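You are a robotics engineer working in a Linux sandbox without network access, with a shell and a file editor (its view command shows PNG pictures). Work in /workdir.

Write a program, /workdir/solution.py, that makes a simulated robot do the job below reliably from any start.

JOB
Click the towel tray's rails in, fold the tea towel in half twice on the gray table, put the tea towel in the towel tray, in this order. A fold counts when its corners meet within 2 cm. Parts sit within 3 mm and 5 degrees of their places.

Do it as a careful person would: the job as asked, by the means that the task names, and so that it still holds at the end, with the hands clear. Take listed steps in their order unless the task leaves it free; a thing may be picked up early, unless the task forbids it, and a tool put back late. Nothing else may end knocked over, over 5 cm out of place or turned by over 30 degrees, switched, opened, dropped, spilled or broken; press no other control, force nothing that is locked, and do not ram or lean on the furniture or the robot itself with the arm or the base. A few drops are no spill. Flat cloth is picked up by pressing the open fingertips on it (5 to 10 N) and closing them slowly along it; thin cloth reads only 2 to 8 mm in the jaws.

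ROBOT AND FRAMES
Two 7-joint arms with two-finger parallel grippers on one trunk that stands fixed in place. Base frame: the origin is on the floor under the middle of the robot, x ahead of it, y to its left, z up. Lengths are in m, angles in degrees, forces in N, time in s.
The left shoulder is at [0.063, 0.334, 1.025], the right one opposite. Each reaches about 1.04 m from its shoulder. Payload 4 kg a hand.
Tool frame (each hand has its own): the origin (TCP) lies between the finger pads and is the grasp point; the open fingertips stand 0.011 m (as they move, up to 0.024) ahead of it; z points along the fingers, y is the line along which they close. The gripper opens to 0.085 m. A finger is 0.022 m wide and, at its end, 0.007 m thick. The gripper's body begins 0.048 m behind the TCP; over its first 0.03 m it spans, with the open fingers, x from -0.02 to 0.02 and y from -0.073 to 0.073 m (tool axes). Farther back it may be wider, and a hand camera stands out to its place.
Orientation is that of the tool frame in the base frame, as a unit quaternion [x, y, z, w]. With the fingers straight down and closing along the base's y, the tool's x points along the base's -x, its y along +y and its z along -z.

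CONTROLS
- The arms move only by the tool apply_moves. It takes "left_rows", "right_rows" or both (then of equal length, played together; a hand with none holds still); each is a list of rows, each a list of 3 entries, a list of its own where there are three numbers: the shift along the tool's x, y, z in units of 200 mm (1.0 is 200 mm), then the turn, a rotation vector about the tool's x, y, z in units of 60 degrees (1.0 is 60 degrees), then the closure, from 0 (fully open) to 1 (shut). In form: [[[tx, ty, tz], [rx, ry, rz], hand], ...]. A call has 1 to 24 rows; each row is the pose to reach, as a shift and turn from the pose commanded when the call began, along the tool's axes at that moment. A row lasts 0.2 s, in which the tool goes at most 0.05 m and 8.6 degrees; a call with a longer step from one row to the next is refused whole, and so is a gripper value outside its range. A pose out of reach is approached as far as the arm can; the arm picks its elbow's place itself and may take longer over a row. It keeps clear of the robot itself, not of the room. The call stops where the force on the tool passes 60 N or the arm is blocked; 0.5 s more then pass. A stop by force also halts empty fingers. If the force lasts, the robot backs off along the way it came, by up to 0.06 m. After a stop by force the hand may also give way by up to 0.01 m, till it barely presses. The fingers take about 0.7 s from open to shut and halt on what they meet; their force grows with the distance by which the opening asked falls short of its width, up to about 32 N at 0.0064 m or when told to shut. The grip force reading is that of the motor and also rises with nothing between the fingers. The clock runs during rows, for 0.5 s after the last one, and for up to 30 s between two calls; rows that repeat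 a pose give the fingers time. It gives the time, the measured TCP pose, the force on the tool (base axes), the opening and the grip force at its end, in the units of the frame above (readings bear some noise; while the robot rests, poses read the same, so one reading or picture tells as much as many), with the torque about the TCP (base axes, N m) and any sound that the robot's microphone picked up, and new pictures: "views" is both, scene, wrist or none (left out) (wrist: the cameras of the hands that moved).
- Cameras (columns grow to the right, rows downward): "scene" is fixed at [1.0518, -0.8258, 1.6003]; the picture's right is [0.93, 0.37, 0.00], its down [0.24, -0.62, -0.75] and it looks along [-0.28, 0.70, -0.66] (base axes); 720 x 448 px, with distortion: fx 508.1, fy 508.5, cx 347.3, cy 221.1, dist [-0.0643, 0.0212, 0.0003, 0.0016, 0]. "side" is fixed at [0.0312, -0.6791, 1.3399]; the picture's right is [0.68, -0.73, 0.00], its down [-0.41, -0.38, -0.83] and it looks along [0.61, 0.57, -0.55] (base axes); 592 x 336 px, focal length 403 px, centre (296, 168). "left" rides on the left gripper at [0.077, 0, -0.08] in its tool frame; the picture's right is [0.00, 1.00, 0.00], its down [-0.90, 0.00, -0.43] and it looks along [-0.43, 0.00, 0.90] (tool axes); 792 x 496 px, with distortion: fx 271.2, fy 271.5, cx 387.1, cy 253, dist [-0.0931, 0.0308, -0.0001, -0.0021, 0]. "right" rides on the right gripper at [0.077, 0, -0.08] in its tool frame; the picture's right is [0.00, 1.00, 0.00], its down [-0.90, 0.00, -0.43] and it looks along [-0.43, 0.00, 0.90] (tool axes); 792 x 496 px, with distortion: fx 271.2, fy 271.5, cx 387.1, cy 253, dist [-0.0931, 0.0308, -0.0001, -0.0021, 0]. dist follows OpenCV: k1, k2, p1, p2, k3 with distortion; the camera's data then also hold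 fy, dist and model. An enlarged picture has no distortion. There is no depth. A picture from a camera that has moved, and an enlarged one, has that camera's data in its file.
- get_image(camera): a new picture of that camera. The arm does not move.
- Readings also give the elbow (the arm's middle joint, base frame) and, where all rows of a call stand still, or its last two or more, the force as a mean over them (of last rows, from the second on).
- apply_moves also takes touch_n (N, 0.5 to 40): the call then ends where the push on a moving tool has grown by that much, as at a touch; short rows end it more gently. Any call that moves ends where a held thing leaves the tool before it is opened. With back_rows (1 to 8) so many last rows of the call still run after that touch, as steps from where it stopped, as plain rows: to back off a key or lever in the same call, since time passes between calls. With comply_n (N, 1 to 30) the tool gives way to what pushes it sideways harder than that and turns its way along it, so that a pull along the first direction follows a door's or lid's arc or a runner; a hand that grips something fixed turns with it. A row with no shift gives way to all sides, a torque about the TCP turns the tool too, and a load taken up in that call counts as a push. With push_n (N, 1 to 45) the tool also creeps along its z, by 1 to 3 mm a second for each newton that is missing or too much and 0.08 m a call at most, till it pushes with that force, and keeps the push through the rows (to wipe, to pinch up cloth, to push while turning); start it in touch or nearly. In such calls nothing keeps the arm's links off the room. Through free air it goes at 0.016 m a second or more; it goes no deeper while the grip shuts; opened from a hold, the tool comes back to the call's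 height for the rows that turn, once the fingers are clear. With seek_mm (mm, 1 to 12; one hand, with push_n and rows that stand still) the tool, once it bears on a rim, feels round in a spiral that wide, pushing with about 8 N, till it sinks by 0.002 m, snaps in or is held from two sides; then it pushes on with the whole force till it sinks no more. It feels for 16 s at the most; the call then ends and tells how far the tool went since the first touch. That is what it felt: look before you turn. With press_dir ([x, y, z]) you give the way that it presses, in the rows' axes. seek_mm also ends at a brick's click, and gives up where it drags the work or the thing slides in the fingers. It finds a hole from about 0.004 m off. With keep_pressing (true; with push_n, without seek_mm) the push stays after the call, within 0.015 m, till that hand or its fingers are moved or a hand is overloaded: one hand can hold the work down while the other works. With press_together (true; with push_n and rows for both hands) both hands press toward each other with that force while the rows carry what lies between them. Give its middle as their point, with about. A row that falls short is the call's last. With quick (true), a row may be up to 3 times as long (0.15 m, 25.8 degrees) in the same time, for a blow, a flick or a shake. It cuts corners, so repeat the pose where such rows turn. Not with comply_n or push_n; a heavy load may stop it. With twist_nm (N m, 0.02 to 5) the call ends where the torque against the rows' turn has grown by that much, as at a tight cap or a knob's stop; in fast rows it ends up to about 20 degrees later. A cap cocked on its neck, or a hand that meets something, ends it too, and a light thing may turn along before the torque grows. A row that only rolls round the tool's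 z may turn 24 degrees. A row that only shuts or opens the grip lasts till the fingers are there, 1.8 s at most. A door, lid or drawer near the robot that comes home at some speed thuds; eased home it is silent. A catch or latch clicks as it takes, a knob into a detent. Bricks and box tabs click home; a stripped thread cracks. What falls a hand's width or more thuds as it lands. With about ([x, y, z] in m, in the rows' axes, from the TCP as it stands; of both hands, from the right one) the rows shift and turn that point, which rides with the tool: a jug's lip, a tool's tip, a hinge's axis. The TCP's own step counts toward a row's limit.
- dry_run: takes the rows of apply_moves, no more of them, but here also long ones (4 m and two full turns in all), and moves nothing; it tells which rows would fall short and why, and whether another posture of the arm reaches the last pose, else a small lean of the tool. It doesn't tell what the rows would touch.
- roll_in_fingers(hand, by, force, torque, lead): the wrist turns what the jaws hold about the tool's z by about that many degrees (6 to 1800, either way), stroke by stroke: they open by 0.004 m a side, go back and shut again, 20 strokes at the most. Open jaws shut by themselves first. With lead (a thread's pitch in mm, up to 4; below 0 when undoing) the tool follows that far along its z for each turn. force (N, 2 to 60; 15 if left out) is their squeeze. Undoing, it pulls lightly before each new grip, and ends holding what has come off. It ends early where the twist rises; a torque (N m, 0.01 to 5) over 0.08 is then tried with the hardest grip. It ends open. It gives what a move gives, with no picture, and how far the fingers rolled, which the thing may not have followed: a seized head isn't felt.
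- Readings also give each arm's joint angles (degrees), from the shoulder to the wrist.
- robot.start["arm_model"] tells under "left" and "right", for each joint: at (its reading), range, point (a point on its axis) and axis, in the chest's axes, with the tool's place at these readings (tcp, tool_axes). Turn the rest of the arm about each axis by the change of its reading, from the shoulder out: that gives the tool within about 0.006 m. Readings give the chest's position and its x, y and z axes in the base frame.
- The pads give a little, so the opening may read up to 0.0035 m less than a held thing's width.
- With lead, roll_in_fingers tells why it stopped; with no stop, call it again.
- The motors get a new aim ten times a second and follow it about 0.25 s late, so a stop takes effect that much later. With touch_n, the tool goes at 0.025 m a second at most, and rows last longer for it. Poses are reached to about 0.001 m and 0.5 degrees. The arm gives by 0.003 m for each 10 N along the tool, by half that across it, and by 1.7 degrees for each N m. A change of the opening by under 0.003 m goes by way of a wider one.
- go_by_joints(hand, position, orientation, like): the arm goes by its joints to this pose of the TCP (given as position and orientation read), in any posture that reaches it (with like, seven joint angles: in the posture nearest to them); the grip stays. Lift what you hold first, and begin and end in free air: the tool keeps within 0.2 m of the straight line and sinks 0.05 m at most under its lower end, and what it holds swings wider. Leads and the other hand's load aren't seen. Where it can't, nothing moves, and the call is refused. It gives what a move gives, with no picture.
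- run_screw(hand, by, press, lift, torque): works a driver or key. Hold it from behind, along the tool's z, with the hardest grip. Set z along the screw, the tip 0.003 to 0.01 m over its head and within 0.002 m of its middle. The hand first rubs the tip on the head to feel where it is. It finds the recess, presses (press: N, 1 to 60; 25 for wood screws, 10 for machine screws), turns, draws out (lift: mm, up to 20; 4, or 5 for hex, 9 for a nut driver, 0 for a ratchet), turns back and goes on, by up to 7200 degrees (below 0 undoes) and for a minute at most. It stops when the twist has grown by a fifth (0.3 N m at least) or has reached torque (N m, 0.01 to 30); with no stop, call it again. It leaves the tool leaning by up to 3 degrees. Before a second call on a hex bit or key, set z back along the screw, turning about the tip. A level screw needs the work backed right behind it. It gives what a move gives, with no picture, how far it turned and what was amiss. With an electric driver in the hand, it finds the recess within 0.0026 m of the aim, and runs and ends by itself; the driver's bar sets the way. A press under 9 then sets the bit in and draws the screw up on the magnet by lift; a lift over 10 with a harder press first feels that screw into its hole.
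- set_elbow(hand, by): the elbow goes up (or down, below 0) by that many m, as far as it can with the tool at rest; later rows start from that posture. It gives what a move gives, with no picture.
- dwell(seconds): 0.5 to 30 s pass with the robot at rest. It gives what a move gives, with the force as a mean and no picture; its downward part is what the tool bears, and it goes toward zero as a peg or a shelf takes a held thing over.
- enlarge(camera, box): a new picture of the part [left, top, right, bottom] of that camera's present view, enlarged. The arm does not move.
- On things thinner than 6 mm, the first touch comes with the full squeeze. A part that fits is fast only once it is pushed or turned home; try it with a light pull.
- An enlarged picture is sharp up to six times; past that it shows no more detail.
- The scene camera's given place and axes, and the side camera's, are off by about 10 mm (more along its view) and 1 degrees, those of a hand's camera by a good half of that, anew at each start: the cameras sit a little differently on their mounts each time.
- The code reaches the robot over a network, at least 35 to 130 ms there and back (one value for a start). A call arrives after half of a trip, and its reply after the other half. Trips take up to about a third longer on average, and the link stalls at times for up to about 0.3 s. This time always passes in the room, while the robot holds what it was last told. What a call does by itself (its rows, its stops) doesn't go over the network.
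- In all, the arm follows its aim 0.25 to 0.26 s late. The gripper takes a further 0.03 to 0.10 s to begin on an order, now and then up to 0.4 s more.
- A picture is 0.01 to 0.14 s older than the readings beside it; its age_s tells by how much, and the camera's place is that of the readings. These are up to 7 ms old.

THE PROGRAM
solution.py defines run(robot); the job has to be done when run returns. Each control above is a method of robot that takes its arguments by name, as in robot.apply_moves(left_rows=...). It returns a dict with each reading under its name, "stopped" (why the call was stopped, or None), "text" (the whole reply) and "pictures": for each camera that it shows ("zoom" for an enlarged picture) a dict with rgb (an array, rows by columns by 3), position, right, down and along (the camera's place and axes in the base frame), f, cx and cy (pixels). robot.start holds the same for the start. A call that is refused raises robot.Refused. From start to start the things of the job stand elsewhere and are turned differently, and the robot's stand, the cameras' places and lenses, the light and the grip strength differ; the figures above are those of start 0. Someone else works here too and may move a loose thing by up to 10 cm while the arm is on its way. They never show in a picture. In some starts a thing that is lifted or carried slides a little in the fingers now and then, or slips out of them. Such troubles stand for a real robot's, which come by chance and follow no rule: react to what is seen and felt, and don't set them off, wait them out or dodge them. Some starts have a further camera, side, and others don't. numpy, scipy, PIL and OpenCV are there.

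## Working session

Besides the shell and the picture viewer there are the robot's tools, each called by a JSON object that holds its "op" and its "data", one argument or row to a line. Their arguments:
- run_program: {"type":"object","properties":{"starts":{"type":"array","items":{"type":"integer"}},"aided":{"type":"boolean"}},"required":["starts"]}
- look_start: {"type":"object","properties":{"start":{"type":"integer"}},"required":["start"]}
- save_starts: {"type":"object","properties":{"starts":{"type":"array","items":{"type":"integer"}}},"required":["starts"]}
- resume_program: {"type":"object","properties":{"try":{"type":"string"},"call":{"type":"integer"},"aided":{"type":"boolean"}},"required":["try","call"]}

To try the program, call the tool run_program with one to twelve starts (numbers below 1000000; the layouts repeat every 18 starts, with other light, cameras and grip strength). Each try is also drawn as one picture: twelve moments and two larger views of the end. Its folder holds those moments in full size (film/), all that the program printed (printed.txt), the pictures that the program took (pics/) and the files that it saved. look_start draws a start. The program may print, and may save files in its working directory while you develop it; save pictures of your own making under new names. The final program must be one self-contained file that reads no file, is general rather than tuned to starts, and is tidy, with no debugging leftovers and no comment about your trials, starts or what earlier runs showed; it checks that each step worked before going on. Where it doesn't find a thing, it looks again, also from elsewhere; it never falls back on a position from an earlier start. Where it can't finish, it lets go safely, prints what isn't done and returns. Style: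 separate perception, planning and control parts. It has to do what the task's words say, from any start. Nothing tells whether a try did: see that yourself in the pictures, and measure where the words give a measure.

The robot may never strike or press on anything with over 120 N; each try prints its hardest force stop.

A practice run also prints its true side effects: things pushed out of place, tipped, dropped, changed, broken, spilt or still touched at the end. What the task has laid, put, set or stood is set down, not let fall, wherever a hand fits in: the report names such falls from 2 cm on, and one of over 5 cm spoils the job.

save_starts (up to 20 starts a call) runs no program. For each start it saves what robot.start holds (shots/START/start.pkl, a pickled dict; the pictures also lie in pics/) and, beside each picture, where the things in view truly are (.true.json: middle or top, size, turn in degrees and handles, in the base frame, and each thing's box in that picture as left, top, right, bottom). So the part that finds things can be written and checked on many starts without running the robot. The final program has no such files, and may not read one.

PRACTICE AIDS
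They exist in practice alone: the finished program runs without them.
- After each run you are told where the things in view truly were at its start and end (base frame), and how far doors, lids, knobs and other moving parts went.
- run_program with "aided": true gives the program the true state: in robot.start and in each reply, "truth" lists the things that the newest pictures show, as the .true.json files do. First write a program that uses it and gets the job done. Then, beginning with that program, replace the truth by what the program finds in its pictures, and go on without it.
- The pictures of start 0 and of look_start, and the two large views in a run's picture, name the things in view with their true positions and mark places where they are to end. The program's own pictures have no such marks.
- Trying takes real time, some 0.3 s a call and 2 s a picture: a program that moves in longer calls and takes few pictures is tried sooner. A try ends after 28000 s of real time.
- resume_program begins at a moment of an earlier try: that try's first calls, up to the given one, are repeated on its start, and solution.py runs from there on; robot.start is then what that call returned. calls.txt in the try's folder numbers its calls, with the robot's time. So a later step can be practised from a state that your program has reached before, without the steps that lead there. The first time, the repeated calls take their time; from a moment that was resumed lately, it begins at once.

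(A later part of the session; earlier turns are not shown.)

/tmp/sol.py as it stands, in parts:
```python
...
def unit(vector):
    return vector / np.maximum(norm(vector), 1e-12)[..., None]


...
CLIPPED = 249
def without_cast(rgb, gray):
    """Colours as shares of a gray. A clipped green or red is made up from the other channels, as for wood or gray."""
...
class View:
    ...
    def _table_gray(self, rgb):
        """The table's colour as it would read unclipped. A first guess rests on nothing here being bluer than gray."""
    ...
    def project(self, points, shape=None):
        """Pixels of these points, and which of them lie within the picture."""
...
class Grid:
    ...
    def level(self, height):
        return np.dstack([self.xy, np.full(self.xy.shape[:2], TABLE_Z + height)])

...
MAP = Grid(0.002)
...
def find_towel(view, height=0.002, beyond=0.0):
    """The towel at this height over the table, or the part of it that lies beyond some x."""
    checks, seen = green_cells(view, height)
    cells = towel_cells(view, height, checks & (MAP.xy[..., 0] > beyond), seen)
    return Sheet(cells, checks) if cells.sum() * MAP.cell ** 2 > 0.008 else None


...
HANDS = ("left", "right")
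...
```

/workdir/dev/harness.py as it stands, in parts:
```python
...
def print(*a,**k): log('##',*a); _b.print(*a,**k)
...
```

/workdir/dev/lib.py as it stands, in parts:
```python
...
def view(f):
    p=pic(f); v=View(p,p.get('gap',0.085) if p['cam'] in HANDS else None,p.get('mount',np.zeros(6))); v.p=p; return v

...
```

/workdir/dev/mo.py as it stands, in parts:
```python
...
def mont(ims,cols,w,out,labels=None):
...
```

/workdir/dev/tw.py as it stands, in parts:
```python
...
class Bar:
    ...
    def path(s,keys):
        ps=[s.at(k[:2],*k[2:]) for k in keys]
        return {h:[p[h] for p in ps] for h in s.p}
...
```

View /workdir/v/m.png

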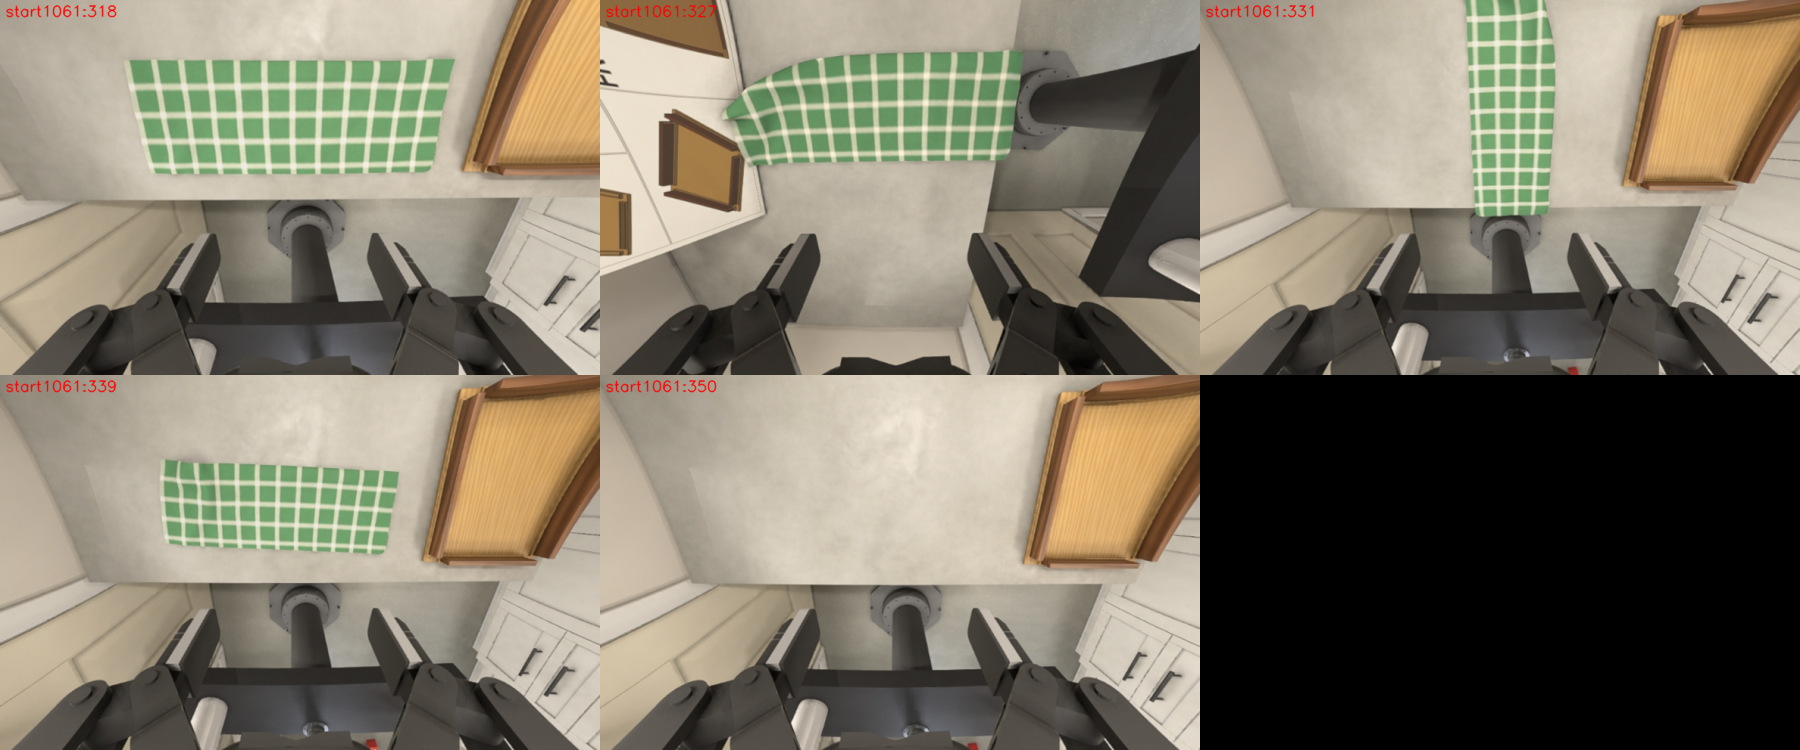

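```bash
cd /workdir; awk '$1>=338 && $1<=351' runs/101_start1061/log.txt | cut -c1-330 | head -30; cat dev/harness.py | head -120
```

```text
338 t=694/678  L [0.6289,0.0772,1.0803] F[-0.8,0.1,0.1] g0.0855 J[37,45,42,36,-29,99,-12] | R [0.5799,-0.4209,1.0388] F[-0.3,0.3,-0.3] g0.0854 J[-19,14,-7,96,-4,44,14] 
339 get_image left towel [[0.592, 0.351, 0.743], [0.568, -0.12, 0.742], [0.57, -0.125, 0.741], [0.596, 0.349, 0.741]] open 0.5 top 0.76 
340 t=699/681  L [0.617,0.3253,0.8193] F[0.1,0.9,-0.1] g0.0452 J[9,47,15,79,-14,55,103] | R [0.5939,-0.1099,0.8177] F[-0.6,-1.0,-0.9] g0.0452 J[10,51,-23,74,21,58,49] 
341 t=700/683  L [0.6172,0.3243,0.7647] F[0.7,0.0,1.1] g0.0452 J[8,51,15,81,-15,49,104] | R [0.5931,-0.108,0.764] F[-0.3,-1.0,3.3] g0.0452 J[11,55,-21,76,22,52,48] 
342 t=709/708 {'push_n': 6} L [0.6173,0.3243,0.7672] F[-1.1,-0.9,6.0] g0.0061 J[8,51,14,81,-16,49,104] | R [0.5934,-0.107,0.7668] F[-0.9,1.5,7.0] g0.0079 J[11,55,-21,76,22,51,48] 
343 t=715/728  L [0.7153,0.3094,1.0889] F[0.5,-1.0,0.1] g0.0041 J[8,40,17,41,-12,85,95] | R [0.7062,-0.1183,1.0868] F[-0.4,0.8,-0.7] g0.0073 J[15,47,-21,29,22,91,63] 
344 t=718/739  L [0.8644,0.2899,1.0752] F[-0.8,0.0,-0.3] g0.0041 J[10,46,18,44,-15,53,93] | R [0.8696,-0.1384,1.07] F[-0.4,0.1,-0.8] g0.0069 J[13,54,-17,29,29,62,65] 
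345 t=723/755  L [0.614,0.2914,0.9415] F[1.1,-0.5,-1.0] g0.0038 J[13,38,18,71,-12,71,95] | R [0.616,-0.1391,0.9403] F[-0.8,0.8,0.0] g0.0064 J[7,45,-25,62,18,76,59] 
346 t=727/770  L [0.482,0.2908,0.7784] F[-0.8,0.4,2.7] g0.0038 J[14,38,13,110,-16,32,100] | R [0.4823,-0.1389,0.7766] F[-0.2,-0.5,0.0] g0.0067 J[10,43,-21,101,24,38,44] 
347 t=728/774  L [0.4817,0.2919,0.7768] F[0.4,-0.3,-0.6] g0.0282 J[14,38,13,110,-16,32,100] | R [0.4826,-0.1392,0.7768] F[0.1,0.0,0.6] g0.0284 J[10,43,-21,101,24,38,44] 
348 t=730/778  L [0.4823,0.2922,0.8251] F[-0.9,-0.2,0.5] g0.0282 J[16,33,16,108,-14,40,99] | R [0.483,-0.1382,0.8264] F[-0.2,0.2,-0.5] g0.0282 J[8,39,-24,99,21,45,46] 
349 t=734/785  L [0.6303,0.076,1.0809] F[0.3,0.7,-0.4] g0.0854 J[37,45,40,36,-26,98,-13] | R [0.5812,-0.4183,1.0393] F[-0.6,0.1,-0.1] g0.0847 J[-17,15,-5,95,-4,45,14] 
350 get_image left towel [[0.515, 0.033, 0.003], [0.477, -0.232, 0.008], [0.509, -0.246, 0.001], [0.591, 0.057, 0.007]] open 0.3 top 0.066 
351 t=737/787  L [0.6384,0.276,1.0842] F[0.2,0.3,-0.2] g0.0854 J[22,38,40,50,-24,93,8] | R [0.5819,-0.4184,1.0391] F[0.0,-0.8,-0.5] g0.0847 J[-16,15,-5,95,-3,45,13] 

import time as _time, json as _json, builtins as _b
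_LOG=open('log.txt','w',buffering=1); _T0=_time.time()
np.set_printoptions(precision=4,suppress=True,linewidth=200)
def log(*a): _b.print(*a,file=_LOG)
def print(*a,**k): log('##',*a); _b.print(*a,**k)
class Spy:
    def __init__(s,r): s._r=r; s.start=r.start; s.Refused=r.Refused; s.n=0; s.truth=r.start.get('truth'); s.npic=0
    def __getattr__(s,name):
        def call(**kw):
            try: rep=getattr(s._r,name)(**kw)
            except s._r.Refused as e: s.n+=1; log(s.n,name,'REFUSED',e); raise
            s.n+=1
            if name in('get_image','enlarge'):
                import pickle
                p=dict(next(iter(rep['pictures'].values()))); p['cam']=kw['camera']; p['truth']=rep.get('truth')
                p['rgb']=cv2.imencode('.jpg',p['rgb'][:,:,::-1],[1,97,cv2.IMWRITE_JPEG_SAMPLING_FACTOR,cv2.IMWRITE_JPEG_SAMPLING_FACTOR_444])[1]
                p['mount']=_ARMS[0].mount_error.get(kw['camera'],np.zeros(6)) if _ARMS else np.zeros(6)
                if _ARMS and kw['camera'] in HANDS: p['gap']=_ARMS[0].gap(kw['camera']); q=_ARMS[0].pose(kw['camera']); p['tool']=(q.position,q.axes)
                pickle.dump(p,open(f"p{s.n:03d}_{kw['camera']}.pkl",'wb'))
                t=''
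                if rep.get('truth'):
                    s.truth=rep['truth']
                    for x in s.truth:
                        if x['name']=='tea towel': t=f"towel {x['own_corners']} open {x['lies_open']} top {x['top_z']} "+str({k:v for k,v in x.items() if k not in ('name','centre','corners','own_corners','lies_open','top_z')} or '')
                if t==getattr(s,'_t',None): t=''
                else: s._t=t
                log(s.n,name,kw['camera'],t)
            elif 'time' in rep:
                hs=[h for h in HANDS if h+'_rows' in kw or kw.get('hand')==h]
                o={k:v for k,v in kw.items() if not k.endswith('rows') and k not in('press_dir','position','orientation','like','hand')}
                ex=[l[:150] for l in rep['text'].split('\n') if not l.startswith(('left_','right_','chest','time','left joints','right joints','stops so'))]
                log(s.n,f"t={rep['time']:.0f}/{_time.time()-_T0:.0f}",o or '',' | '.join(f"{h[0].upper()} {rep[h+'_position']} F{rep[h+'_force']} g{rep[h+'_finger_gap']} J{[int(j) for j in rep[h+'_joint angles']]}".replace(', ',',') for h in hs),ex or '')
            return rep
        if name.startswith('_'): raise AttributeError(name)
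        return call
_ARMS=[]
_ai=Arms.__init__
def _ai2(s,r): _ai(s,r); _ARMS[:]=[s]
Arms.__init__=_ai2
_bs=Bench.survey
def _bs2(s):
    _bs(s); import pickle
    pickle.dump((s.arms.mount_error,(s.table.front,s.table.left),(s.tray.xy,s.tray.yaw)),open('state.pkl','wb'))
    f=lambda r:f"({r.xy[0]:.3f},{r.xy[1]:.3f},{r.yaw:.0f},{r.length})"
    log('SURVEY',s.table,'tray',s.tray.xy,round(s.tray.yaw,1),s.filled_seats,'stand',*map(f,s.rails),'stray',*map(f,s.strays))
Bench.survey=_bs2
_TF=[]
_tf=TowelFolding.__init__
def _tf2(s,b): _tf(s,b); _TF[:]=[s]
TowelFolding.__init__=_tf2
def FOLDS(): return {'_fold_lengthwise':0,'_turn_strip':1,'_fold_across':1}.get(getattr(_TF[0].step,'__name__',''),2)
_bite=TowelHandling.take_corners
def _bite2(s,sheet):
    try: return _bite(s,sheet)
    finally: s.arms.look('left'); log('JAWS',[s.arms.gap(h) for h in HANDS])
TowelHandling.take_corners=_bite2
_pat=TowelHandling.pat
def _pat2(s,xy):
    _pat(s,xy); s.arms.look('left'); log('JAWS pat')
TowelHandling.pat=_pat2
_tae=TowelHandling.take_at_edge
def _tae2(s,sheet):
    try: return _tae(s,sheet)
    finally: s.arms.look('right'); log('JAWS',s.arms.gap('right'))
TowelHandling.take_at_edge=_tae2

def _wrap(cls,name,after):
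    f=getattr(cls,name)
    def g(s,*a,**k):
        r=f(s,*a,**k); after(s,r,*a,**k); return r
    g.__name__=name; setattr(cls,name,g)
_wrap(TowelHandling,'look',lambda s,sheet,*a,**k:log('sheet',FOLDS(),sheet.corners.round(3).tolist(),np.array([sheet.span(*p) for p in EDGES+DIAGONALS]).round(3),'rag %.3f'%sheet.raggedness()))
_wrap(TowelHandling,'far_end',lambda s,r:log('far',np.round(r,3).tolist()))
_wrap(Spreading,'next_strokes',lambda s,r,*a:log('pull',s.pulled[-1]))
_do=TowelFolding._drop_open
def _do2(s,sheet,end): log('pull sweep',end+1); _do(s,sheet,end)
TowelFolding._drop_open=_do2
def _m(s,r,view):
    checks, seen = green_cells(view, 0.002)
    near = seen & (norm(MAP.xy - view.origin[:2]) < 0.12) & ndimage.maximum_filter(s.cells | checks, 9)
    log('match',near.sum(),np.mean((checks == s.checks)[near]))
_wrap(Sheet,'matches',_m)
def FOLDS(): return {'_fold_lengthwise':0,'_turn_back':0,'_unfold':0,'_turn_strip':1,'_fold_across':1}.get(getattr(_TF[0].step,'__name__',''),2)
_msr=measure_stray_rail
def measure_stray_rail(*a):
    r=_msr(*a); log('stray',r); return r
```

```bash
cd /workdir; ls runs/101_start26/ | grep pkl | tail -32 | tr '\n' ' '; grep -n "sheet\|##" runs/101_start26/log.txt | cut -c1-200 | tail -14
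```

```text
p183_right.pkl p187_left.pkl p208_right.pkl p210_right.pkl p230_right.pkl p247_right.pkl p249_left.pkl p255_left.pkl p261_left.pkl p267_left.pkl p269_left.pkl p271_left.pkl p274_left.pkl p276_left.pkl p278_left.pkl p281_left.pkl p283_left.pkl p285_left.pkl p288_left.pkl p290_left.pkl p292_left.pkl p295_left.pkl p297_left.pkl p299_left.pkl p302_left.pkl p304_left.pkl p306_left.pkl p312_left.pkl p322_left.pkl p324_left.pkl p326_left.pkl state.pkl 251:sheet 0 [[0.66, 0.084], [0.758, -0.118], [0.89, -0.077], [0.872, 0.124]] [0.225 0.202 0.138 0.216 0.281 0.268] rag 0.044
259:sheet 0 [[0.544, 0.207], [0.496, -0.16], [0.69, -0.222], [0.837, 0.038]] [0.37  0.299 0.204 0.338 0.453 0.394] rag 0.058
267:sheet 0 [[0.532, 0.243], [0.584, -0.162], [0.868, -0.174], [0.874, 0.259]] [0.409 0.433 0.284 0.342 0.535 0.511] rag 0.017
279:## Towel: the towel was not found; looking again.
287:## Towel: the towel was not found; looking again.
295:## Towel: the towel was not found; looking again.
303:## Towel: the towel was not found; looking again.
311:## Towel: the towel was not found; looking again.
319:sheet 0 [[0.521, 0.198], [0.551, -0.214], [0.876, -0.219], [0.849, 0.207]] [0.413 0.426 0.325 0.328 0.547 0.516] rag 0.012
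327:sheet 0 [[0.52, 0.196], [0.54, -0.218], [0.854, -0.218], [0.855, 0.21]] [0.414 0.428 0.314 0.335 0.531 0.531] rag 0.024
343:## Towel: the towel was not found; looking again.
345:## Not done: the rails are in, but the towel does not lie folded twice in the tray (it is not folded twice).
```

```bash
cd /workdir; cat > /tmp/a.py <<'E'
import sys; sys.path.insert(0,'/workdir/dev')
from lib import *
ims=[];names=[]
for n in (261,267,306,322):
    f=glob.glob(f'/workdir/runs/101_start26/p{n}_*.pkl')[0]; v=view(f); rgb=v.p['rgb'].astype(np.float32)
    print(n, v._table_gray(rgb), find_towel(v) is not None, (rgb>=249).mean((0,1)))
    ims+= [v.p['rgb'][:,:,::-1].copy(), (np.clip(v.colour*0.7,0,1)*255).astype(np.uint8)[:,:,::-1].copy(), cv2.cvtColor((v.greenness*255).astype(np.uint8),cv2.COLOR_GRAY2BGR)]; names+=[str(n)]*3
mo.mont(ims,3,500,'/workdir/v/m.png',names)
E
python3 /tmp/a.py
```

```text
261 [279.906 177.868 132.197] True [0.437 0.    0.   ]
267 [242.074 211.937 122.568] False [0.451 0.    0.   ]
306 [275.581 174.792 130.31 ] True [0.316 0.    0.   ]
322 [245.132 230.394 128.265] False [0.536 0.    0.   ]
```

View /workdir/v/m.png

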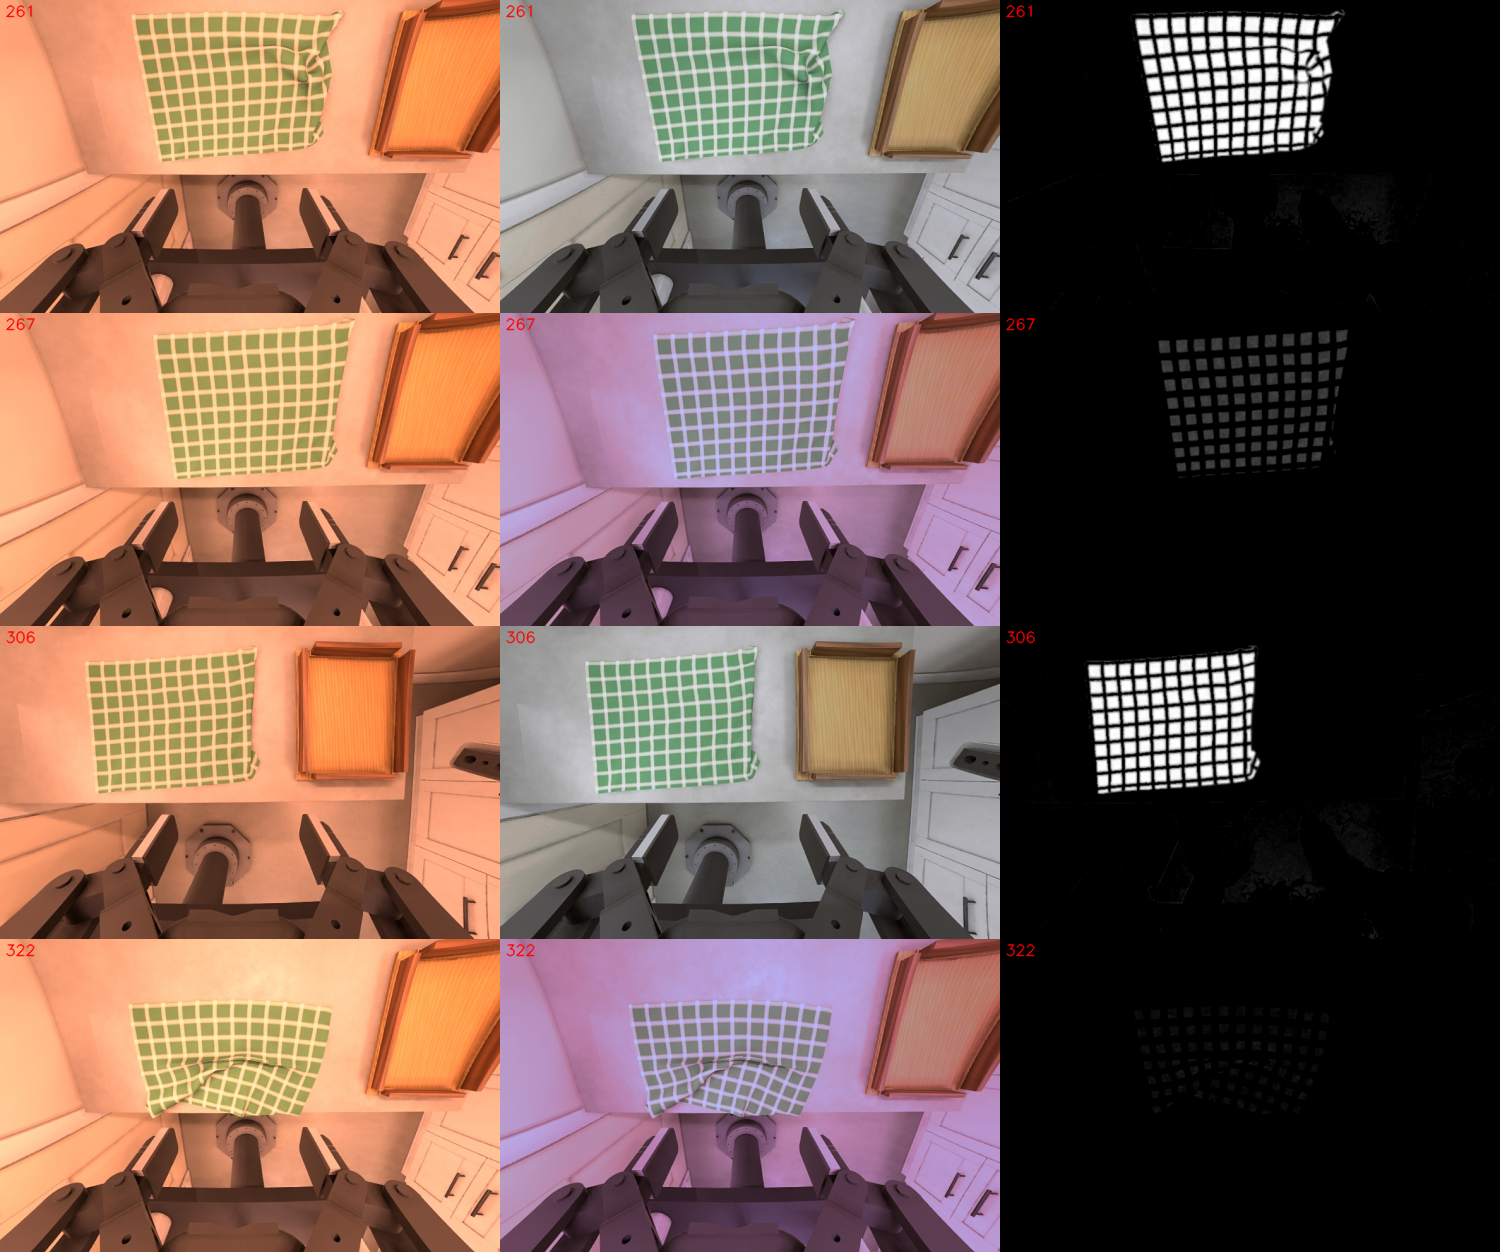

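```bash
cd /workdir; cat > /tmp/a.py <<'E'
import sys; sys.path.insert(0,'/workdir/dev')
from lib import *
from multiprocessing import Pool
def one(f):
    v=view(f)
    if v.p['cam'] not in HANDS or v.p['f']>400: return None
    rgb=v.p['rgb'].astype(np.float32)
    coarse = cv2.resize(rgb, (96, 60), interpolation=cv2.INTER_AREA)
    tints = unit(coarse[(coarse.max(axis=2) < CLIPPED - 10) & (coarse.max(axis=2) > 25)])
    tint = np.median(tints[tints[:, 2] >= np.percentile(tints[:, 2], 80)], axis=0)
    pixels, seen = v.project(MAP.level(0.0)[60:260:5, 100:575:5], rgb.shape)
    samples = rgb[pixels[seen][:, 1].astype(int), pixels[seen][:, 0].astype(int)]
    rough = without_cast(samples, tint)
    gray = samples[(rough.min(axis=1) > 0.8 * rough.max(axis=1)) & (samples.max(axis=1) > 85)]
    un=gray.max(axis=1)<CLIPPED
    if not un.any(): return None
    t2=np.median(unit(gray[un]),axis=0)
    return f,len(gray),un.sum(),tint/tint[1],t2/t2[1]
fs=[f for r in ('26','23','39','1058','1012','1014','1051','1062','15','1036','1074','1061') for f in sorted(glob.glob(f'runs/101_start{r}/p*.pkl'))]
with Pool(4) as p: R=[r for r in p.map(one,fs) if r]
import collections
med=collections.defaultdict(list)
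key=lambda f:(f.split('/')[1],f.split('_')[-1])
for f,n,u,t,t2 in R: med[key(f)].append(t2 if u>0.5*n else t)
print(len(R))
for f,n,u,t,t2 in R:
    m=np.median(med[key(f)],0)
    if u<0.6*n and (u>100): print(f[9:],n,u,np.round(t/m,2)[[0,2]],np.round(t2/m,2)[[0,2]])
E
nproc; python3 /tmp/a.py | head -70
```

```text
2
797
start26/p019_left.pkl 1784 252 [1.24 1.12] [1.29 1.1 ]
start26/p021_left.pkl 872 245 [1.25 1.14] [1.33 1.07]
start26/p024_left.pkl 1064 160 [1.27 1.12] [1.3  1.07]
start26/p032_left.pkl 1647 213 [1.27 1.11] [1.29 1.11]
start26/p034_left.pkl 2472 344 [1.25 1.12] [1.29 1.1 ]
start26/p036_left.pkl 2422 559 [1.26 1.12] [1.29 1.1 ]
start26/p038_left.pkl 1911 323 [1.25 1.12] [1.3 1.1]
start26/p040_left.pkl 1518 381 [1.26 1.11] [1.3 1.1]
start26/p087_left.pkl 1486 562 [1.29 1.11] [1.3  1.09]
start26/p136_left.pkl 1631 700 [1.26 1.12] [1.29 1.1 ]
start26/p187_left.pkl 1279 157 [1.27 1.11] [1.3  1.09]
start26/p249_left.pkl 2724 294 [1.25 1.14] [1.28 1.1 ]
start26/p255_left.pkl 2483 289 [1.17 1.11] [1.28 1.1 ]
start26/p261_left.pkl 2247 659 [1.12 1.06] [1.28 1.1 ]
start26/p267_left.pkl 2186 732 [1.01 1.  ] [0.93 0.86]
start26/p269_left.pkl 2353 847 [0.93 0.99] [0.88 0.83]
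start26/p271_left.pkl 2481 928 [0.99 0.98] [0.9  0.83]
start26/p274_left.pkl 2378 888 [0.94 0.98] [0.88 0.83]
start26/p276_left.pkl 2201 846 [0.97 0.99] [0.88 0.83]
start26/p278_left.pkl 2508 889 [0.92 0.96] [0.88 0.83]
start26/p281_left.pkl 2433 873 [0.93 0.98] [0.88 0.83]
start26/p283_left.pkl 2267 862 [0.96 0.99] [0.88 0.82]
start26/p285_left.pkl 2474 917 [0.97 0.98] [0.89 0.83]
start26/p288_left.pkl 2360 878 [0.95 0.98] [0.88 0.83]
start26/p290_left.pkl 2187 857 [0.97 0.99] [0.89 0.83]
start26/p292_left.pkl 2471 916 [0.97 0.97] [0.89 0.83]
start26/p295_left.pkl 2420 868 [0.92 0.98] [0.88 0.83]
start26/p297_left.pkl 2263 845 [0.97 1.  ] [0.88 0.83]
start26/p299_left.pkl 2634 862 [0.89 0.95] [0.87 0.83]
start26/p302_left.pkl 2341 871 [0.98 0.99] [0.89 0.83]
start26/p304_left.pkl 2240 790 [1.03 1.01] [0.99 0.92]
start26/p306_left.pkl 2290 708 [1.24 1.12] [1.28 1.1 ]
start26/p312_left.pkl 2483 974 [1.04 1.01] [1.02 0.94]
start26/p322_left.pkl 2434 671 [0.98 0.99] [0.87 0.82]
start26/p324_left.pkl 2448 705 [0.93 0.99] [0.87 0.82]
start26/p326_left.pkl 2617 720 [0.96 0.97] [0.87 0.82]
start39/p019_left.pkl 1763 631 [0.99 1.01] [1. 1.]
start39/p031_left.pkl 1766 1023 [0.97 1.03] [1.01 1.  ]
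start39/p039_left.pkl 1588 861 [0.97 1.02] [1.01 1.  ]
start39/p086_left.pkl 1410 733 [0.97 1.02] [1.01 1.  ]
start39/p136_left.pkl 1773 918 [1.   1.01] [1.01 1.  ]
start39/p184_left.pkl 1407 634 [0.97 1.02] [1. 1.]
start39/p204_left.pkl 1932 1089 [0.97 1.03] [1. 1.]
start39/p206_left.pkl 2983 1727 [0.99 1.01] [1. 1.]
start39/p208_left.pkl 2640 866 [0.98 1.02] [1.01 1.  ]
start39/p210_left.pkl 1980 902 [0.97 1.01] [1. 1.]
start39/p212_left.pkl 1666 748 [0.97 1.02] [1. 1.]
start39/p214_left.pkl 1677 669 [0.97 1.02] [1. 1.]
start39/p220_left.pkl 1402 655 [0.97 1.02] [1. 1.]
start39/p237_left.pkl 2632 1166 [0.98 1.02] [1. 1.]
start39/p241_left.pkl 1636 601 [0.97 1.02] [1. 1.]
start39/p245_left.pkl 1474 567 [0.97 1.02] [1. 1.]
start39/p249_left.pkl 1336 722 [0.97 1.02] [1. 1.]
start39/p326_left.pkl 2901 1273 [0.97 1.04] [1. 1.]
start39/p332_left.pkl 2597 1289 [0.98 1.03] [1. 1.]
start39/p338_left.pkl 2460 1077 [0.98 1.04] [1. 1.]
start39/p378_left.pkl 2282 1298 [0.98 1.03] [1.   0.99]
start39/p391_left.pkl 1667 676 [0.98 1.03] [1. 1.]
start39/p422_left.pkl 2228 898 [0.98 1.03] [1. 1.]
start39/p424_left.pkl 1936 1156 [0.98 1.03] [1. 1.]
start39/p432_left.pkl 2202 1219 [0.98 1.03] [1. 1.]
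start39/p437_left.pkl 1661 691 [1.01 1.  ] [1.01 1.  ]
start1058/p006_right.pkl 1318 583 [1. 1.] [1.   0.98]
start1058/p008_right.pkl 1507 517 [1. 1.] [1.   0.98]
start1058/p010_right.pkl 997 290 [1.   1.02] [1. 1.]
start1058/p016_right.pkl 555 305 [1. 1.] [1.   0.98]
start1058/p027_right.pkl 1411 245 [1.01 1.  ] [1.01 0.96]
start1058/p029_right.pkl 2127 550 [1.   1.02] [1.   0.98]
start1058/p043_right.pkl 1282 385 [1. 1.] [1.   0.98]
```

```bash
cd /workdir; cat > /tmp/a.py <<'E'
import sys; sys.path.insert(0,'/workdir/dev')
from lib import *
from multiprocessing import Pool
def one(f):
    v=view(f)
    if v.p['cam'] not in HANDS or v.p['f']>400: return None
    rgb=v.p['rgb'].astype(np.float32)
    coarse = cv2.resize(rgb, (96, 60), interpolation=cv2.INTER_AREA)
    tints = unit(coarse[(coarse.max(axis=2) < CLIPPED - 10) & (coarse.max(axis=2) > 25)])
    bl=tints[:,2]/(tints[:,1]+0.01)
    tint = np.median(tints[bl >= np.percentile(bl, 80)], axis=0)
    pixels, seen = v.project(MAP.level(0.0)[60:260:5, 100:575:5], rgb.shape)
    samples = rgb[pixels[seen][:, 1].astype(int), pixels[seen][:, 0].astype(int)]
    rough = without_cast(samples, tint)
    gray = samples[(rough.min(axis=1) > 0.8 * rough.max(axis=1)) & (samples.max(axis=1) > 85)]
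    un=gray.max(axis=1)<CLIPPED
    t2=np.median(unit(gray[un]),axis=0) if un.sum()>100 else tint
    o=v._table_gray(rgb)
    return f,len(gray),un.sum(),tint/tint[1],t2/t2[1],o/o[1]
fs=[f for r in ('26','23','39','1058','1012','1014','1051','1062','15','1036','1074','1061') for f in sorted(glob.glob(f'runs/101_start{r}/p*.pkl'))]
with Pool(2) as p: R=[r for r in p.map(one,fs) if r]
import collections
med=collections.defaultdict(list)
key=lambda f:(f.split('/')[1],f.split('_')[-1])
for r in R: med[key(r[0])].append(r[3:])
for k,v in med.items():
    v=np.array(v); m=np.median(v[:,1],0)
    print(k,m.round(2)[[0,2]],*[ (np.round(v[:,i].min(0)/m,2)[[0,2]],np.round(v[:,i].max(0)/m,2)[[0,2]]) for i in range(3)])
E
python3 /tmp/a.py | sed 's/array//g; s/, dtype=float32//g; s/[()]//g'
```

```text
'101_start26', 'right.pkl' [1.09 0.91] [0.98, 1.  ], [1.  , 1.02] [1.  , 0.99], [1., 1.] [1.  , 0.99], [1., 1.]
'101_start26', 'left.pkl' [1.58 0.74] [0.97, 1.  ], [1.01, 1.05] [0.99, 0.97], [1.03, 1.05] [0.67, 0.75], [1.03, 1.  ]
'101_start23', 'right.pkl' [1.06 0.92] [0.99, 0.99], [1.  , 1.04] [0.96, 0.97], [1., 1.] [0.96, 0.97], [1., 1.]
'101_start23', 'left.pkl' [1.04 0.94] [0.98, 1.  ], [1.  , 1.05] [0.95, 0.95], [1., 1.] [0.95, 0.95], [1., 1.]
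'101_start39', 'right.pkl' [1.09 0.89] [0.96, 1.  ], [1.01, 1.04] [0.96, 0.96], [1., 1.] [0.96, 0.96], [1., 1.]
'101_start39', 'left.pkl' [1.04 0.91] [0.96, 1.  ], [1.01, 1.07] [0.97, 0.99], [1.01, 1.05] [0.97, 0.99], [1.01, 1.05]
'101_start1058', 'right.pkl' [1.06 0.94] [0.99, 0.99], [1.01, 1.06] [0.99, 0.98], [1.02, 1.05] [0.99, 0.98], [1.02, 1.05]
'101_start1058', 'left.pkl' [1.04 0.96] [0.99, 0.99], [1.01, 1.04] [0.98, 0.98], [1.  , 1.01] [0.98, 0.98], [1.  , 1.01]
'101_start1012', 'right.pkl' [0.99 0.94] [0.95, 1.  ], [0.99, 1.13] [0.98, 0.97], [1.01, 1.04] [0.98, 0.97], [1.01, 1.04]
'101_start1012', 'left.pkl' [0.98 0.95] [0.95, 1.01], [1. , 1.1] [0.94, 0.99], [1.  , 1.11] [0.94, 0.99], [1.  , 1.11]
'101_start1014', 'right.pkl' [1.02 0.9 ] [0.99, 0.99], [1.  , 1.04] [0.99, 0.98], [1.  , 1.01] [0.99, 0.98], [1.  , 1.01]
'101_start1014', 'left.pkl' [1.07 0.89] [0.98, 0.99], [1.01, 1.05] [0.98, 0.99], [1.01, 1.01] [0.98, 0.99], [1.01, 1.01]
'101_start1051', 'right.pkl' [1.04 0.93] [0.98, 1.  ], [1.  , 1.04] [0.98, 0.98], [1.01, 1.01] [0.98, 0.98], [1.01, 1.01]
'101_start1051', 'left.pkl' [1.04 0.93] [0.98, 1.  ], [1.01, 1.06] [0.98, 0.99], [1.  , 1.01] [0.98, 0.99], [1.  , 1.01]
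'101_start1062', 'right.pkl' [1.01 0.94] [0.98, 0.99], [1.01, 1.03] [0.98, 0.98], [1.  , 1.02] [0.98, 0.98], [1.  , 1.02]
'101_start1062', 'left.pkl' [1.02 0.95] [0.98, 1.  ], [1.  , 1.05] [0.92, 0.94], [1., 1.] [0.92, 0.94], [1., 1.]
'101_start15', 'right.pkl' [1.11 0.88] [0.98, 1.01], [1.  , 1.04] [0.96, 0.98], [1., 1.] [0.96, 0.98], [1., 1.]
'101_start15', 'left.pkl' [1.12 0.87] [0.97, 1.  ], [1.  , 1.07] [0.96, 0.99], [1.  , 1.05] [0.96, 0.99], [1.  , 1.05]
'101_start1036', 'right.pkl' [1.04 0.93] [0.97, 1.  ], [1.  , 1.06] [0.97, 0.98], [1.  , 1.03] [0.97, 0.98], [1.  , 1.03]
'101_start1036', 'left.pkl' [1.1  0.89] [0.97, 1.  ], [1.  , 1.08] [0.96, 0.99], [1.  , 1.07] [0.96, 0.99], [1.  , 1.07]
'101_start1074', 'right.pkl' [1.01 0.92] [0.99, 0.98], [1.  , 1.04] [0.96, 0.95], [1.  , 1.01] [0.96, 0.95], [1.  , 1.01]
'101_start1074', 'left.pkl' [1.05 0.9 ] [0.99, 0.99], [1.01, 1.04] [0.98, 0.98], [1.  , 1.01] [0.98, 0.98], [1.  , 1.01]
'101_start1061', 'right.pkl' [1.1  0.89] [0.98, 0.99], [1.01, 1.03] [1.  , 0.98], [1.01, 1.01] [1.  , 0.98], [1.01, 1.01]
'101_start1061', 'left.pkl' [1.05 0.91] [0.98, 0.99], [1.  , 1.03] [0.99, 0.99], [1., 1.] [0.99, 0.99], [1., 1.]
```

```bash
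cd /workdir; cat dev/tw.py; echo ----; cat dev/r_s3.py; echo ----; cat dev/r_tray.py; echo ---; cat mkt; grep -n "out of reach" -B4 runs/101_start23/log.txt | cut -c1-420 | head -20; sed -n 320,330p runs/101_start1061/calls.txt | cut -c1-100
```

```text
def setup(robot,state):
    import pickle
    robot=Spy(robot); a=Arms(robot); b=Bench(a)
    m,t,tr=pickle.loads(bytes.fromhex(state))
    a.mount_error=m; b.table=Table(*t); b.tray=tray_at(*tr)
    return robot,a,b
def corners(robot):
    return np.array([x for x in robot.truth if x['name']=='tea towel'][0]['own_corners'])
def tip_len(opening): return 0.024-0.013*(opening/FULL_OPENING)**2.3
def tip_pose(xy,h,axes,opening=0.0):
    low=-np.clip(axes[2,0]*8,-1,1)*0.011
    return Pose(above(xy,h)-axes@[low,0,tip_len(opening)],axes)
def lean_axes(hand,xys,yaw=None,h=0.06,least=0):
    out=angle_of(np.mean(xys,axis=0)-SHOULDER[hand][:2]); yaw=out if yaw is None else yaw
    for lean in range(least,56,2):
        ax=hand_axes(yaw,lean)
        if all(within_reach(hand,tip_pose(xy,z,ax),0.005) for xy in xys for z in (0,h)): break
    return ax
def top(b,y=0.08,x=0.64,h=0.36):
    b.travel({'right':parking_pose('right'),'left':viewing_pose('left',np.array([x,y]),h)},opening=FULL_OPENING,rest=3)
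    return b.arms.look('left')
def push(a,tracks,n):
    h=next(iter(tracks))
    return a.play(tracks,push_n=n,press_dir=(-UP@a.aim[h].axes).tolist())
def drag2(b,moves,n=4,step=0.012,opening=0.0):
    a=b.arms; yaw={h:angle_of(np.mean(m,axis=0)-SHOULDER[h][:2]) for h,m in moves.items()}
    for lean in range(0,56,2):
        ax={h:hand_axes(yaw[h],lean) for h in moves}
        if all(within_reach(h,tip_pose(xy,z,ax[h]),0.005) for h,m in moves.items() for xy in m for z in (0,0.06)): break
    log('lean',lean)
    b.travel({h:tip_pose(m[0],0.05,ax[h]) for h,m in moves.items()},opening=opening)
    a.move({h:[tip_pose(m[0],0.008,ax[h])] for h,m in moves.items()},step=0.012)
    cnt=int(min(19,max(norm(m[1]-m[0]) for m in moves.values())/step+1))
    push(a,{h:[(a.aim[h].moved(np.append(m[1]-m[0],0)*s),opening) for s in [0]*5+list(np.arange(1,cnt+1)/cnt)] for h,m in moves.items()},n)
    a.move({h:[a.aim[h].raised(0.04)] for h in moves})
def hold(b,h,xy,n=8,least=0):
    a=b.arms; ax=lean_axes(h,[xy],least=least)
    b.travel({h:tip_pose(xy,0.05,ax)},opening=0.0)
    a.move({h:[tip_pose(xy,0.008,ax)]},step=0.012)
    a.press(h,n,rows=6,keep_pressing=True)
def rise(a,*hs,d=0.05): a.move({h:[a.aim[h].raised(d)] for h in hs},step=0.02)
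def ins(c,i,d=0.018): return c[i]+d*unit(c.mean(0)-c[i])
def zoom(robot,cam,xyz,half=0.12):
    v=View(robot.start['pictures'][cam]) if cam in robot.start.get('pictures',{}) and cam not in HANDS else None
    if v is None:
        if cam not in _CAMS: _CAMS[cam]=View(next(iter(robot._r.get_image(camera=cam)['pictures'].values()))); robot.n+=1
        v=_CAMS[cam]
    p,_=v.project(np.array(xyz,float)); r=v.matrix[0,0]*half/norm(np.array(xyz)-v.origin); H,W=v.hue.shape
    robot.enlarge(camera=cam,box=[int(max(0,p[0]-r)),int(max(0,p[1]-r*.7)),int(min(W,p[0]+r)),int(min(H,p[1]+r*.7))])
_CAMS={}
def pinch(b,spec,n=6,rows=8):
    # spec: hand -> (xy, axes, opening)
    a=b.arms
    for h,(xy,ax,op) in spec.items(): a.opening[h]=op
    b.travel({h:tip_pose(xy,0.05,ax,op) for h,(xy,ax,op) in spec.items()})
    a.move({h:[tip_pose(xy,0.01,ax,op)] for h,(xy,ax,op) in spec.items()},step=0.012,rest=1)
    for h,(xy,ax,op) in spec.items():
        push(a,{h:[(a.aim[h],w) for w in [op]*6+list(np.linspace(op,0,rows+1)[1:])+[0,0]]},n)
def arc(p,q,ax0,ax1,peak,end=0.008,n=12):
    out=[]
    for s in np.linspace(0,1,n+1)[1:]:
        t=(1-np.cos(np.pi*s))/2*0.5+0.5*s
        ax=Pose(np.zeros(3),ax0).toward(Pose(np.zeros(3),ax1),t).axes
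        out.append(tip_pose(p+(q-p)*t,peak*np.sin(np.pi*s)+end*s,ax))
    return out
def pinch(b,spec,n=6,rows=8):
    # spec: hand -> (xy, axes, opening, final xy)
    a=b.arms
    for h,(xy,ax,op,e) in spec.items(): a.opening[h]=op
    b.travel({h:tip_pose(xy,0.05,ax,op) for h,(xy,ax,op,e) in spec.items()})
    a.move({h:[tip_pose(xy,0.012,ax,op)] for h,(xy,ax,op,e) in spec.items()},step=0.012,rest=1)
    for h,(xy,ax,op,e) in spec.items():
        push(a,{h:[(a.aim[h].moved(np.append(e-xy,0)*(1-w/op)),w) for w in [op]*6+list(np.linspace(op,0,rows+1)[1:])+[0,0]]},n)
def tent(p,q,y0,y1,l0,l1,end=0.006,n=12,bulge=0.15,slack=0.0):
    out=[]; R=norm(q-p)/2
    for s in np.linspace(0,1,n+1)[1:]:
        z=(R-slack)*((1-bulge)*(1-abs(2*s-1))+bulge*np.sqrt(1-(2*s-1)**2))
        t=np.clip((s-0.1)/0.8,0,1)
        out.append(tip_pose(p+(q-p)*s,z+end*s,hand_axes(y0+(y1-y0)*t,l0+(l1-l0)*t)))
    return out
def release(a,outs,op=0.03,wipe=0.04):
    a.play({h:[(a.aim[h].moved(np.append(u,0)*w/2),w) for w in np.linspace(0,op,6)[1:]]+[(a.aim[h].moved(np.append(u,0)*(op/2+w)),op) for w in np.linspace(0,wipe,7)] for h,u in outs.items()})
    rise(a,*outs)
def lay_(P,axs,L,u,run=0.05,end=0.006,n=10):
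    # P: hand->xy of the hang point; bottom edge touches, then hands go along u
    out={}
    for h in P:
        pts=[(0,L+0.012),(run*0.5,L-0.008),(run,L-0.025)]+[(run+(L-0.025-end)*s,(L-0.025)*(1-s)+end*s) for s in np.linspace(0,1,n+1)[1:]]
        out[h]=[tip_pose(P[h]+u*d,z,axs[h]) for d,z in pts]
    return out
def push(a,tracks,n):
    return a.play(tracks,push_n=n,press_dir=unit(sum(-UP@a.aim[h].axes for h in tracks)).tolist())
def pinch2(b,P,ax,op,n=6,rows=8):
    a=b.arms
    b.travel({h:tip_pose(P[h],0.05,ax[h],op) for h in P},opening=op)
    a.move({h:[tip_pose(P[h],0.01,ax[h],op)] for h in P},step=0.012,rest=1)
    push(a,{h:[(a.aim[h],w) for w in [op]*6+list(np.linspace(op,0,rows+1)[1:])+[0,0]] for h in P},n)
class Bar:
    """two hands as one rigid thing: frame at mid tips, yaw = direction from right to left hand"""
    def __init__(s,a,hands=HANDS,yaw=None):
        tips={h:a.aim[h].point([0,0,TIP]) for h in hands}; s.mid=np.mean(list(tips.values()),axis=0); s.mid[2]=TABLE_Z+0.003
        s.yaw=angle_of(tips['left']-tips['right']) if yaw is None else yaw; s.p=dict((h,a.aim[h]) for h in hands)
    def at(s,xy,z,yaw,roll=0):
        R=turning(roll*np.append(heading(yaw),0))@turning((yaw-s.yaw)*UP)
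        return {h:Pose(above(xy,z)+R@(p.position-s.mid),R@p.axes) for h,p in s.p.items()}
    def path(s,keys):
        ps=[s.at(k[:2],*k[2:]) for k in keys]
        return {h:[p[h] for p in ps] for h in s.p}
def dense(keys,n=4):
    keys=np.array(keys,float); return [a+(b-a)*s for a,b in zip(keys,keys[1:]) for s in np.linspace(0,1,n+1)[1:]]
def edge_axes(h,roll,lam):
    s=1 if h=='left' else -1
    return turning(np.array([0,-roll,0.]))@hand_axes(-90*s,lam)
def edge_pose(h,p,roll,lam):
    ax=edge_axes(h,roll,lam); return Pose(np.array(p)-ax@[0,0,0.013],ax)
def bar_path(keys,half,lam):
    return {h:[edge_pose(h,[k[0],k[1]+s*half,TABLE_Z+k[2]],k[3],lam) for k in keys] for h,s in (('left',1),('right',-1))}
def pinch1(t,h,xy,ax,op=0.045):
    a=t.arms
    t._come_down({h:(xy,ax)},op)
    a.press_along({h:[(a.aim[h],w) for w in [op]*5+list(np.linspace(op,0,10))+[0,0]]},6)
def shape(robot,tag,cam='scene',at=None,half=0.2):
    if at is None: robot.get_image(camera=cam)
    else: zoom(robot,cam,at,half)
    c=corners(robot); _b.print(tag,'max',int(1000*max(norm(p-q) for p in c for q in c)),'0-1',np.round((c[0]-c[1])*1000).astype(int),'2-1',np.round((c[2]-c[1])*1000).astype(int),'3-0',np.round((c[3]-c[0])*1000).astype(int),'gaps',[_ARMS[0].gap(h) for h in HANDS])
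----
def run(robot):
    robot,arms,bench=setup(robot,STATE); bench.filled_seats={0,1,2,3}; t=TowelFolding(bench); t.ATTEMPTS=1
    try: t.run()
    except Trouble as e: print(e)
----
def run(robot):
    robot,arms,bench=setup(robot,STATE); bench.filled_seats={0,1,2,3}; t=TowelFolding(bench); t.ATTEMPTS=1; t.step=t._put_in_tray
    try: t.run()
    except Trouble as e: print(e)
---
#!/bin/bash
# mkt RUNDIR < test code : towel test with the state of that run
cd /workdir; (cat dev/tw.py; python -c "print('STATE=%r'%open('runs/$1/state.pkl','rb').read().hex())"; cat) | ./mk
18-18 t=46/33  L [0.6386,-0.0512,0.9059] F[0.0,-0.1,-1.0] g0.0852 J[48,49,23,60,-9,56,-31] 
19-19 get_image left 
20-20 t=50/36  L [0.6638,-0.2063,0.9006] F[0.2,-0.5,0.3] g0.0852 J[35,65,-6,29,-8,64,46] 
21-21 get_image left 
22:22 t=52/38 {'by': 0.2} L [0.6638,-0.2063,0.9006] F[-0.9,-0.4,-0.3] g0.0852 J[35,65,-6,29,-8,64,46] ['left hand out of reach, approached as far as the arm can: row 1']
--
144-143 t=263/216  L [0.6384,0.4542,0.7785] F[0.2,0.4,-0.1] g0.0345 J[-6,53,10,73,-10,54,28] 
145-144 t=264/217  L [0.6374,0.4538,0.7781] F[-0.4,-0.2,-0.1] g0.0345 J[-7,53,10,72,-10,54,28] 
146-145 t=266/218  L [0.6374,0.4538,0.7781] F[0.6,-0.2,-0.3] g0.0118 J[-7,53,10,72,-10,54,28] 
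147-146 t=271/224  L [0.587,0.1203,0.8582] F[-1.0,-0.9,0.3] g0.0118 J[16,45,-9,75,6,60,64] 
148:147 t=272/224 {'by': 0.2} L [0.5873,0.1207,0.8585] F[-0.1,-0.8,0.0] g0.0118 J[16,45,-9,75,6,60,64] ['left hand out of reach, approached as far as the arm can: row 1']
--
271-264 t=494/402  L [0.5986,-0.0988,0.8222] F[-0.1,0.0,0.8] g0.0 J[36,53,-3,67,2,44,2] | R [0.8451,-0.1254,0.8234] F[0.1,0.8,-0.7] g0.0 J[21,69,27,34,-28,58,8] 
272-265 t=496/405  L [0.5973,-0.0981,0.7678] F[0.4,-0.4,1.9] g0.0 J[36,57,-3,69,2,38,2] | R [0.8452,-0.1263,0.7689] F[0.7,-0.4,0.7] g0.0 J[21,72,25,37,-29,52,9] 
273-266 t=500/412 {'push_n': 5.5} L [0.5427,-0.1468,0.7673] F[1.1,-0.3,5.4] g0.0 J[44,56,0,72,2,35,-5] | R [0.8507,-0.1431,0.7686] F[-1.5,0.3,5.7] g0.0 J[19,72,25,37,-29,51,11] 
274-267 t=503/417  L [0.539,-0.1475,0.8137] F[0.1,0.7,0.0] g0.0 J[27,58,-38,70,45,50,-31] | R [0.8504,-0.1459,0.8131] F[-0.5,1.0,-0.5] g0.0 J[19,69,25,35,-27,56,10] 
275:268 t=504/418 {'by': 0.2} L [0.5391,-0.1477,0.8138] F[1.4,0.7,-0.4] g0.0 J[27,58,-38,70,45,50,-31] ['left hand out of reach, approached as far as the arm can: row 1']
276:269 t=505/418  L [0.5393,-0.148,0.8199] F[0.2,0.6,0.9] g0.0851 J[27,58,-39,69,45,50,-31] | R [0.8505,-0.1466,0.8442] F[0.1,0.7,-0.4] g0.0851 J[19,68,25,33,-27,60,10] ['left hand out of reach, approached as far as the arm can: row 1 (row 1: the arm would meet the other arm; short by 0.028 m and 0.0 degrees)']
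277:## Towel: a pose was out of reach; looking again.
--
320 645.7 s apply_moves
321 647.1 s apply_moves
322 652.7 s apply_moves
323 656.3 s apply_moves
324 657.5 s apply_moves
325 658.9 s set_elbow
326 662.9 s apply_moves
327 663.0 s get_image
328 666.7 s apply_moves
329 669.1 s go_by_joints
330 672.4 s apply_moves
```

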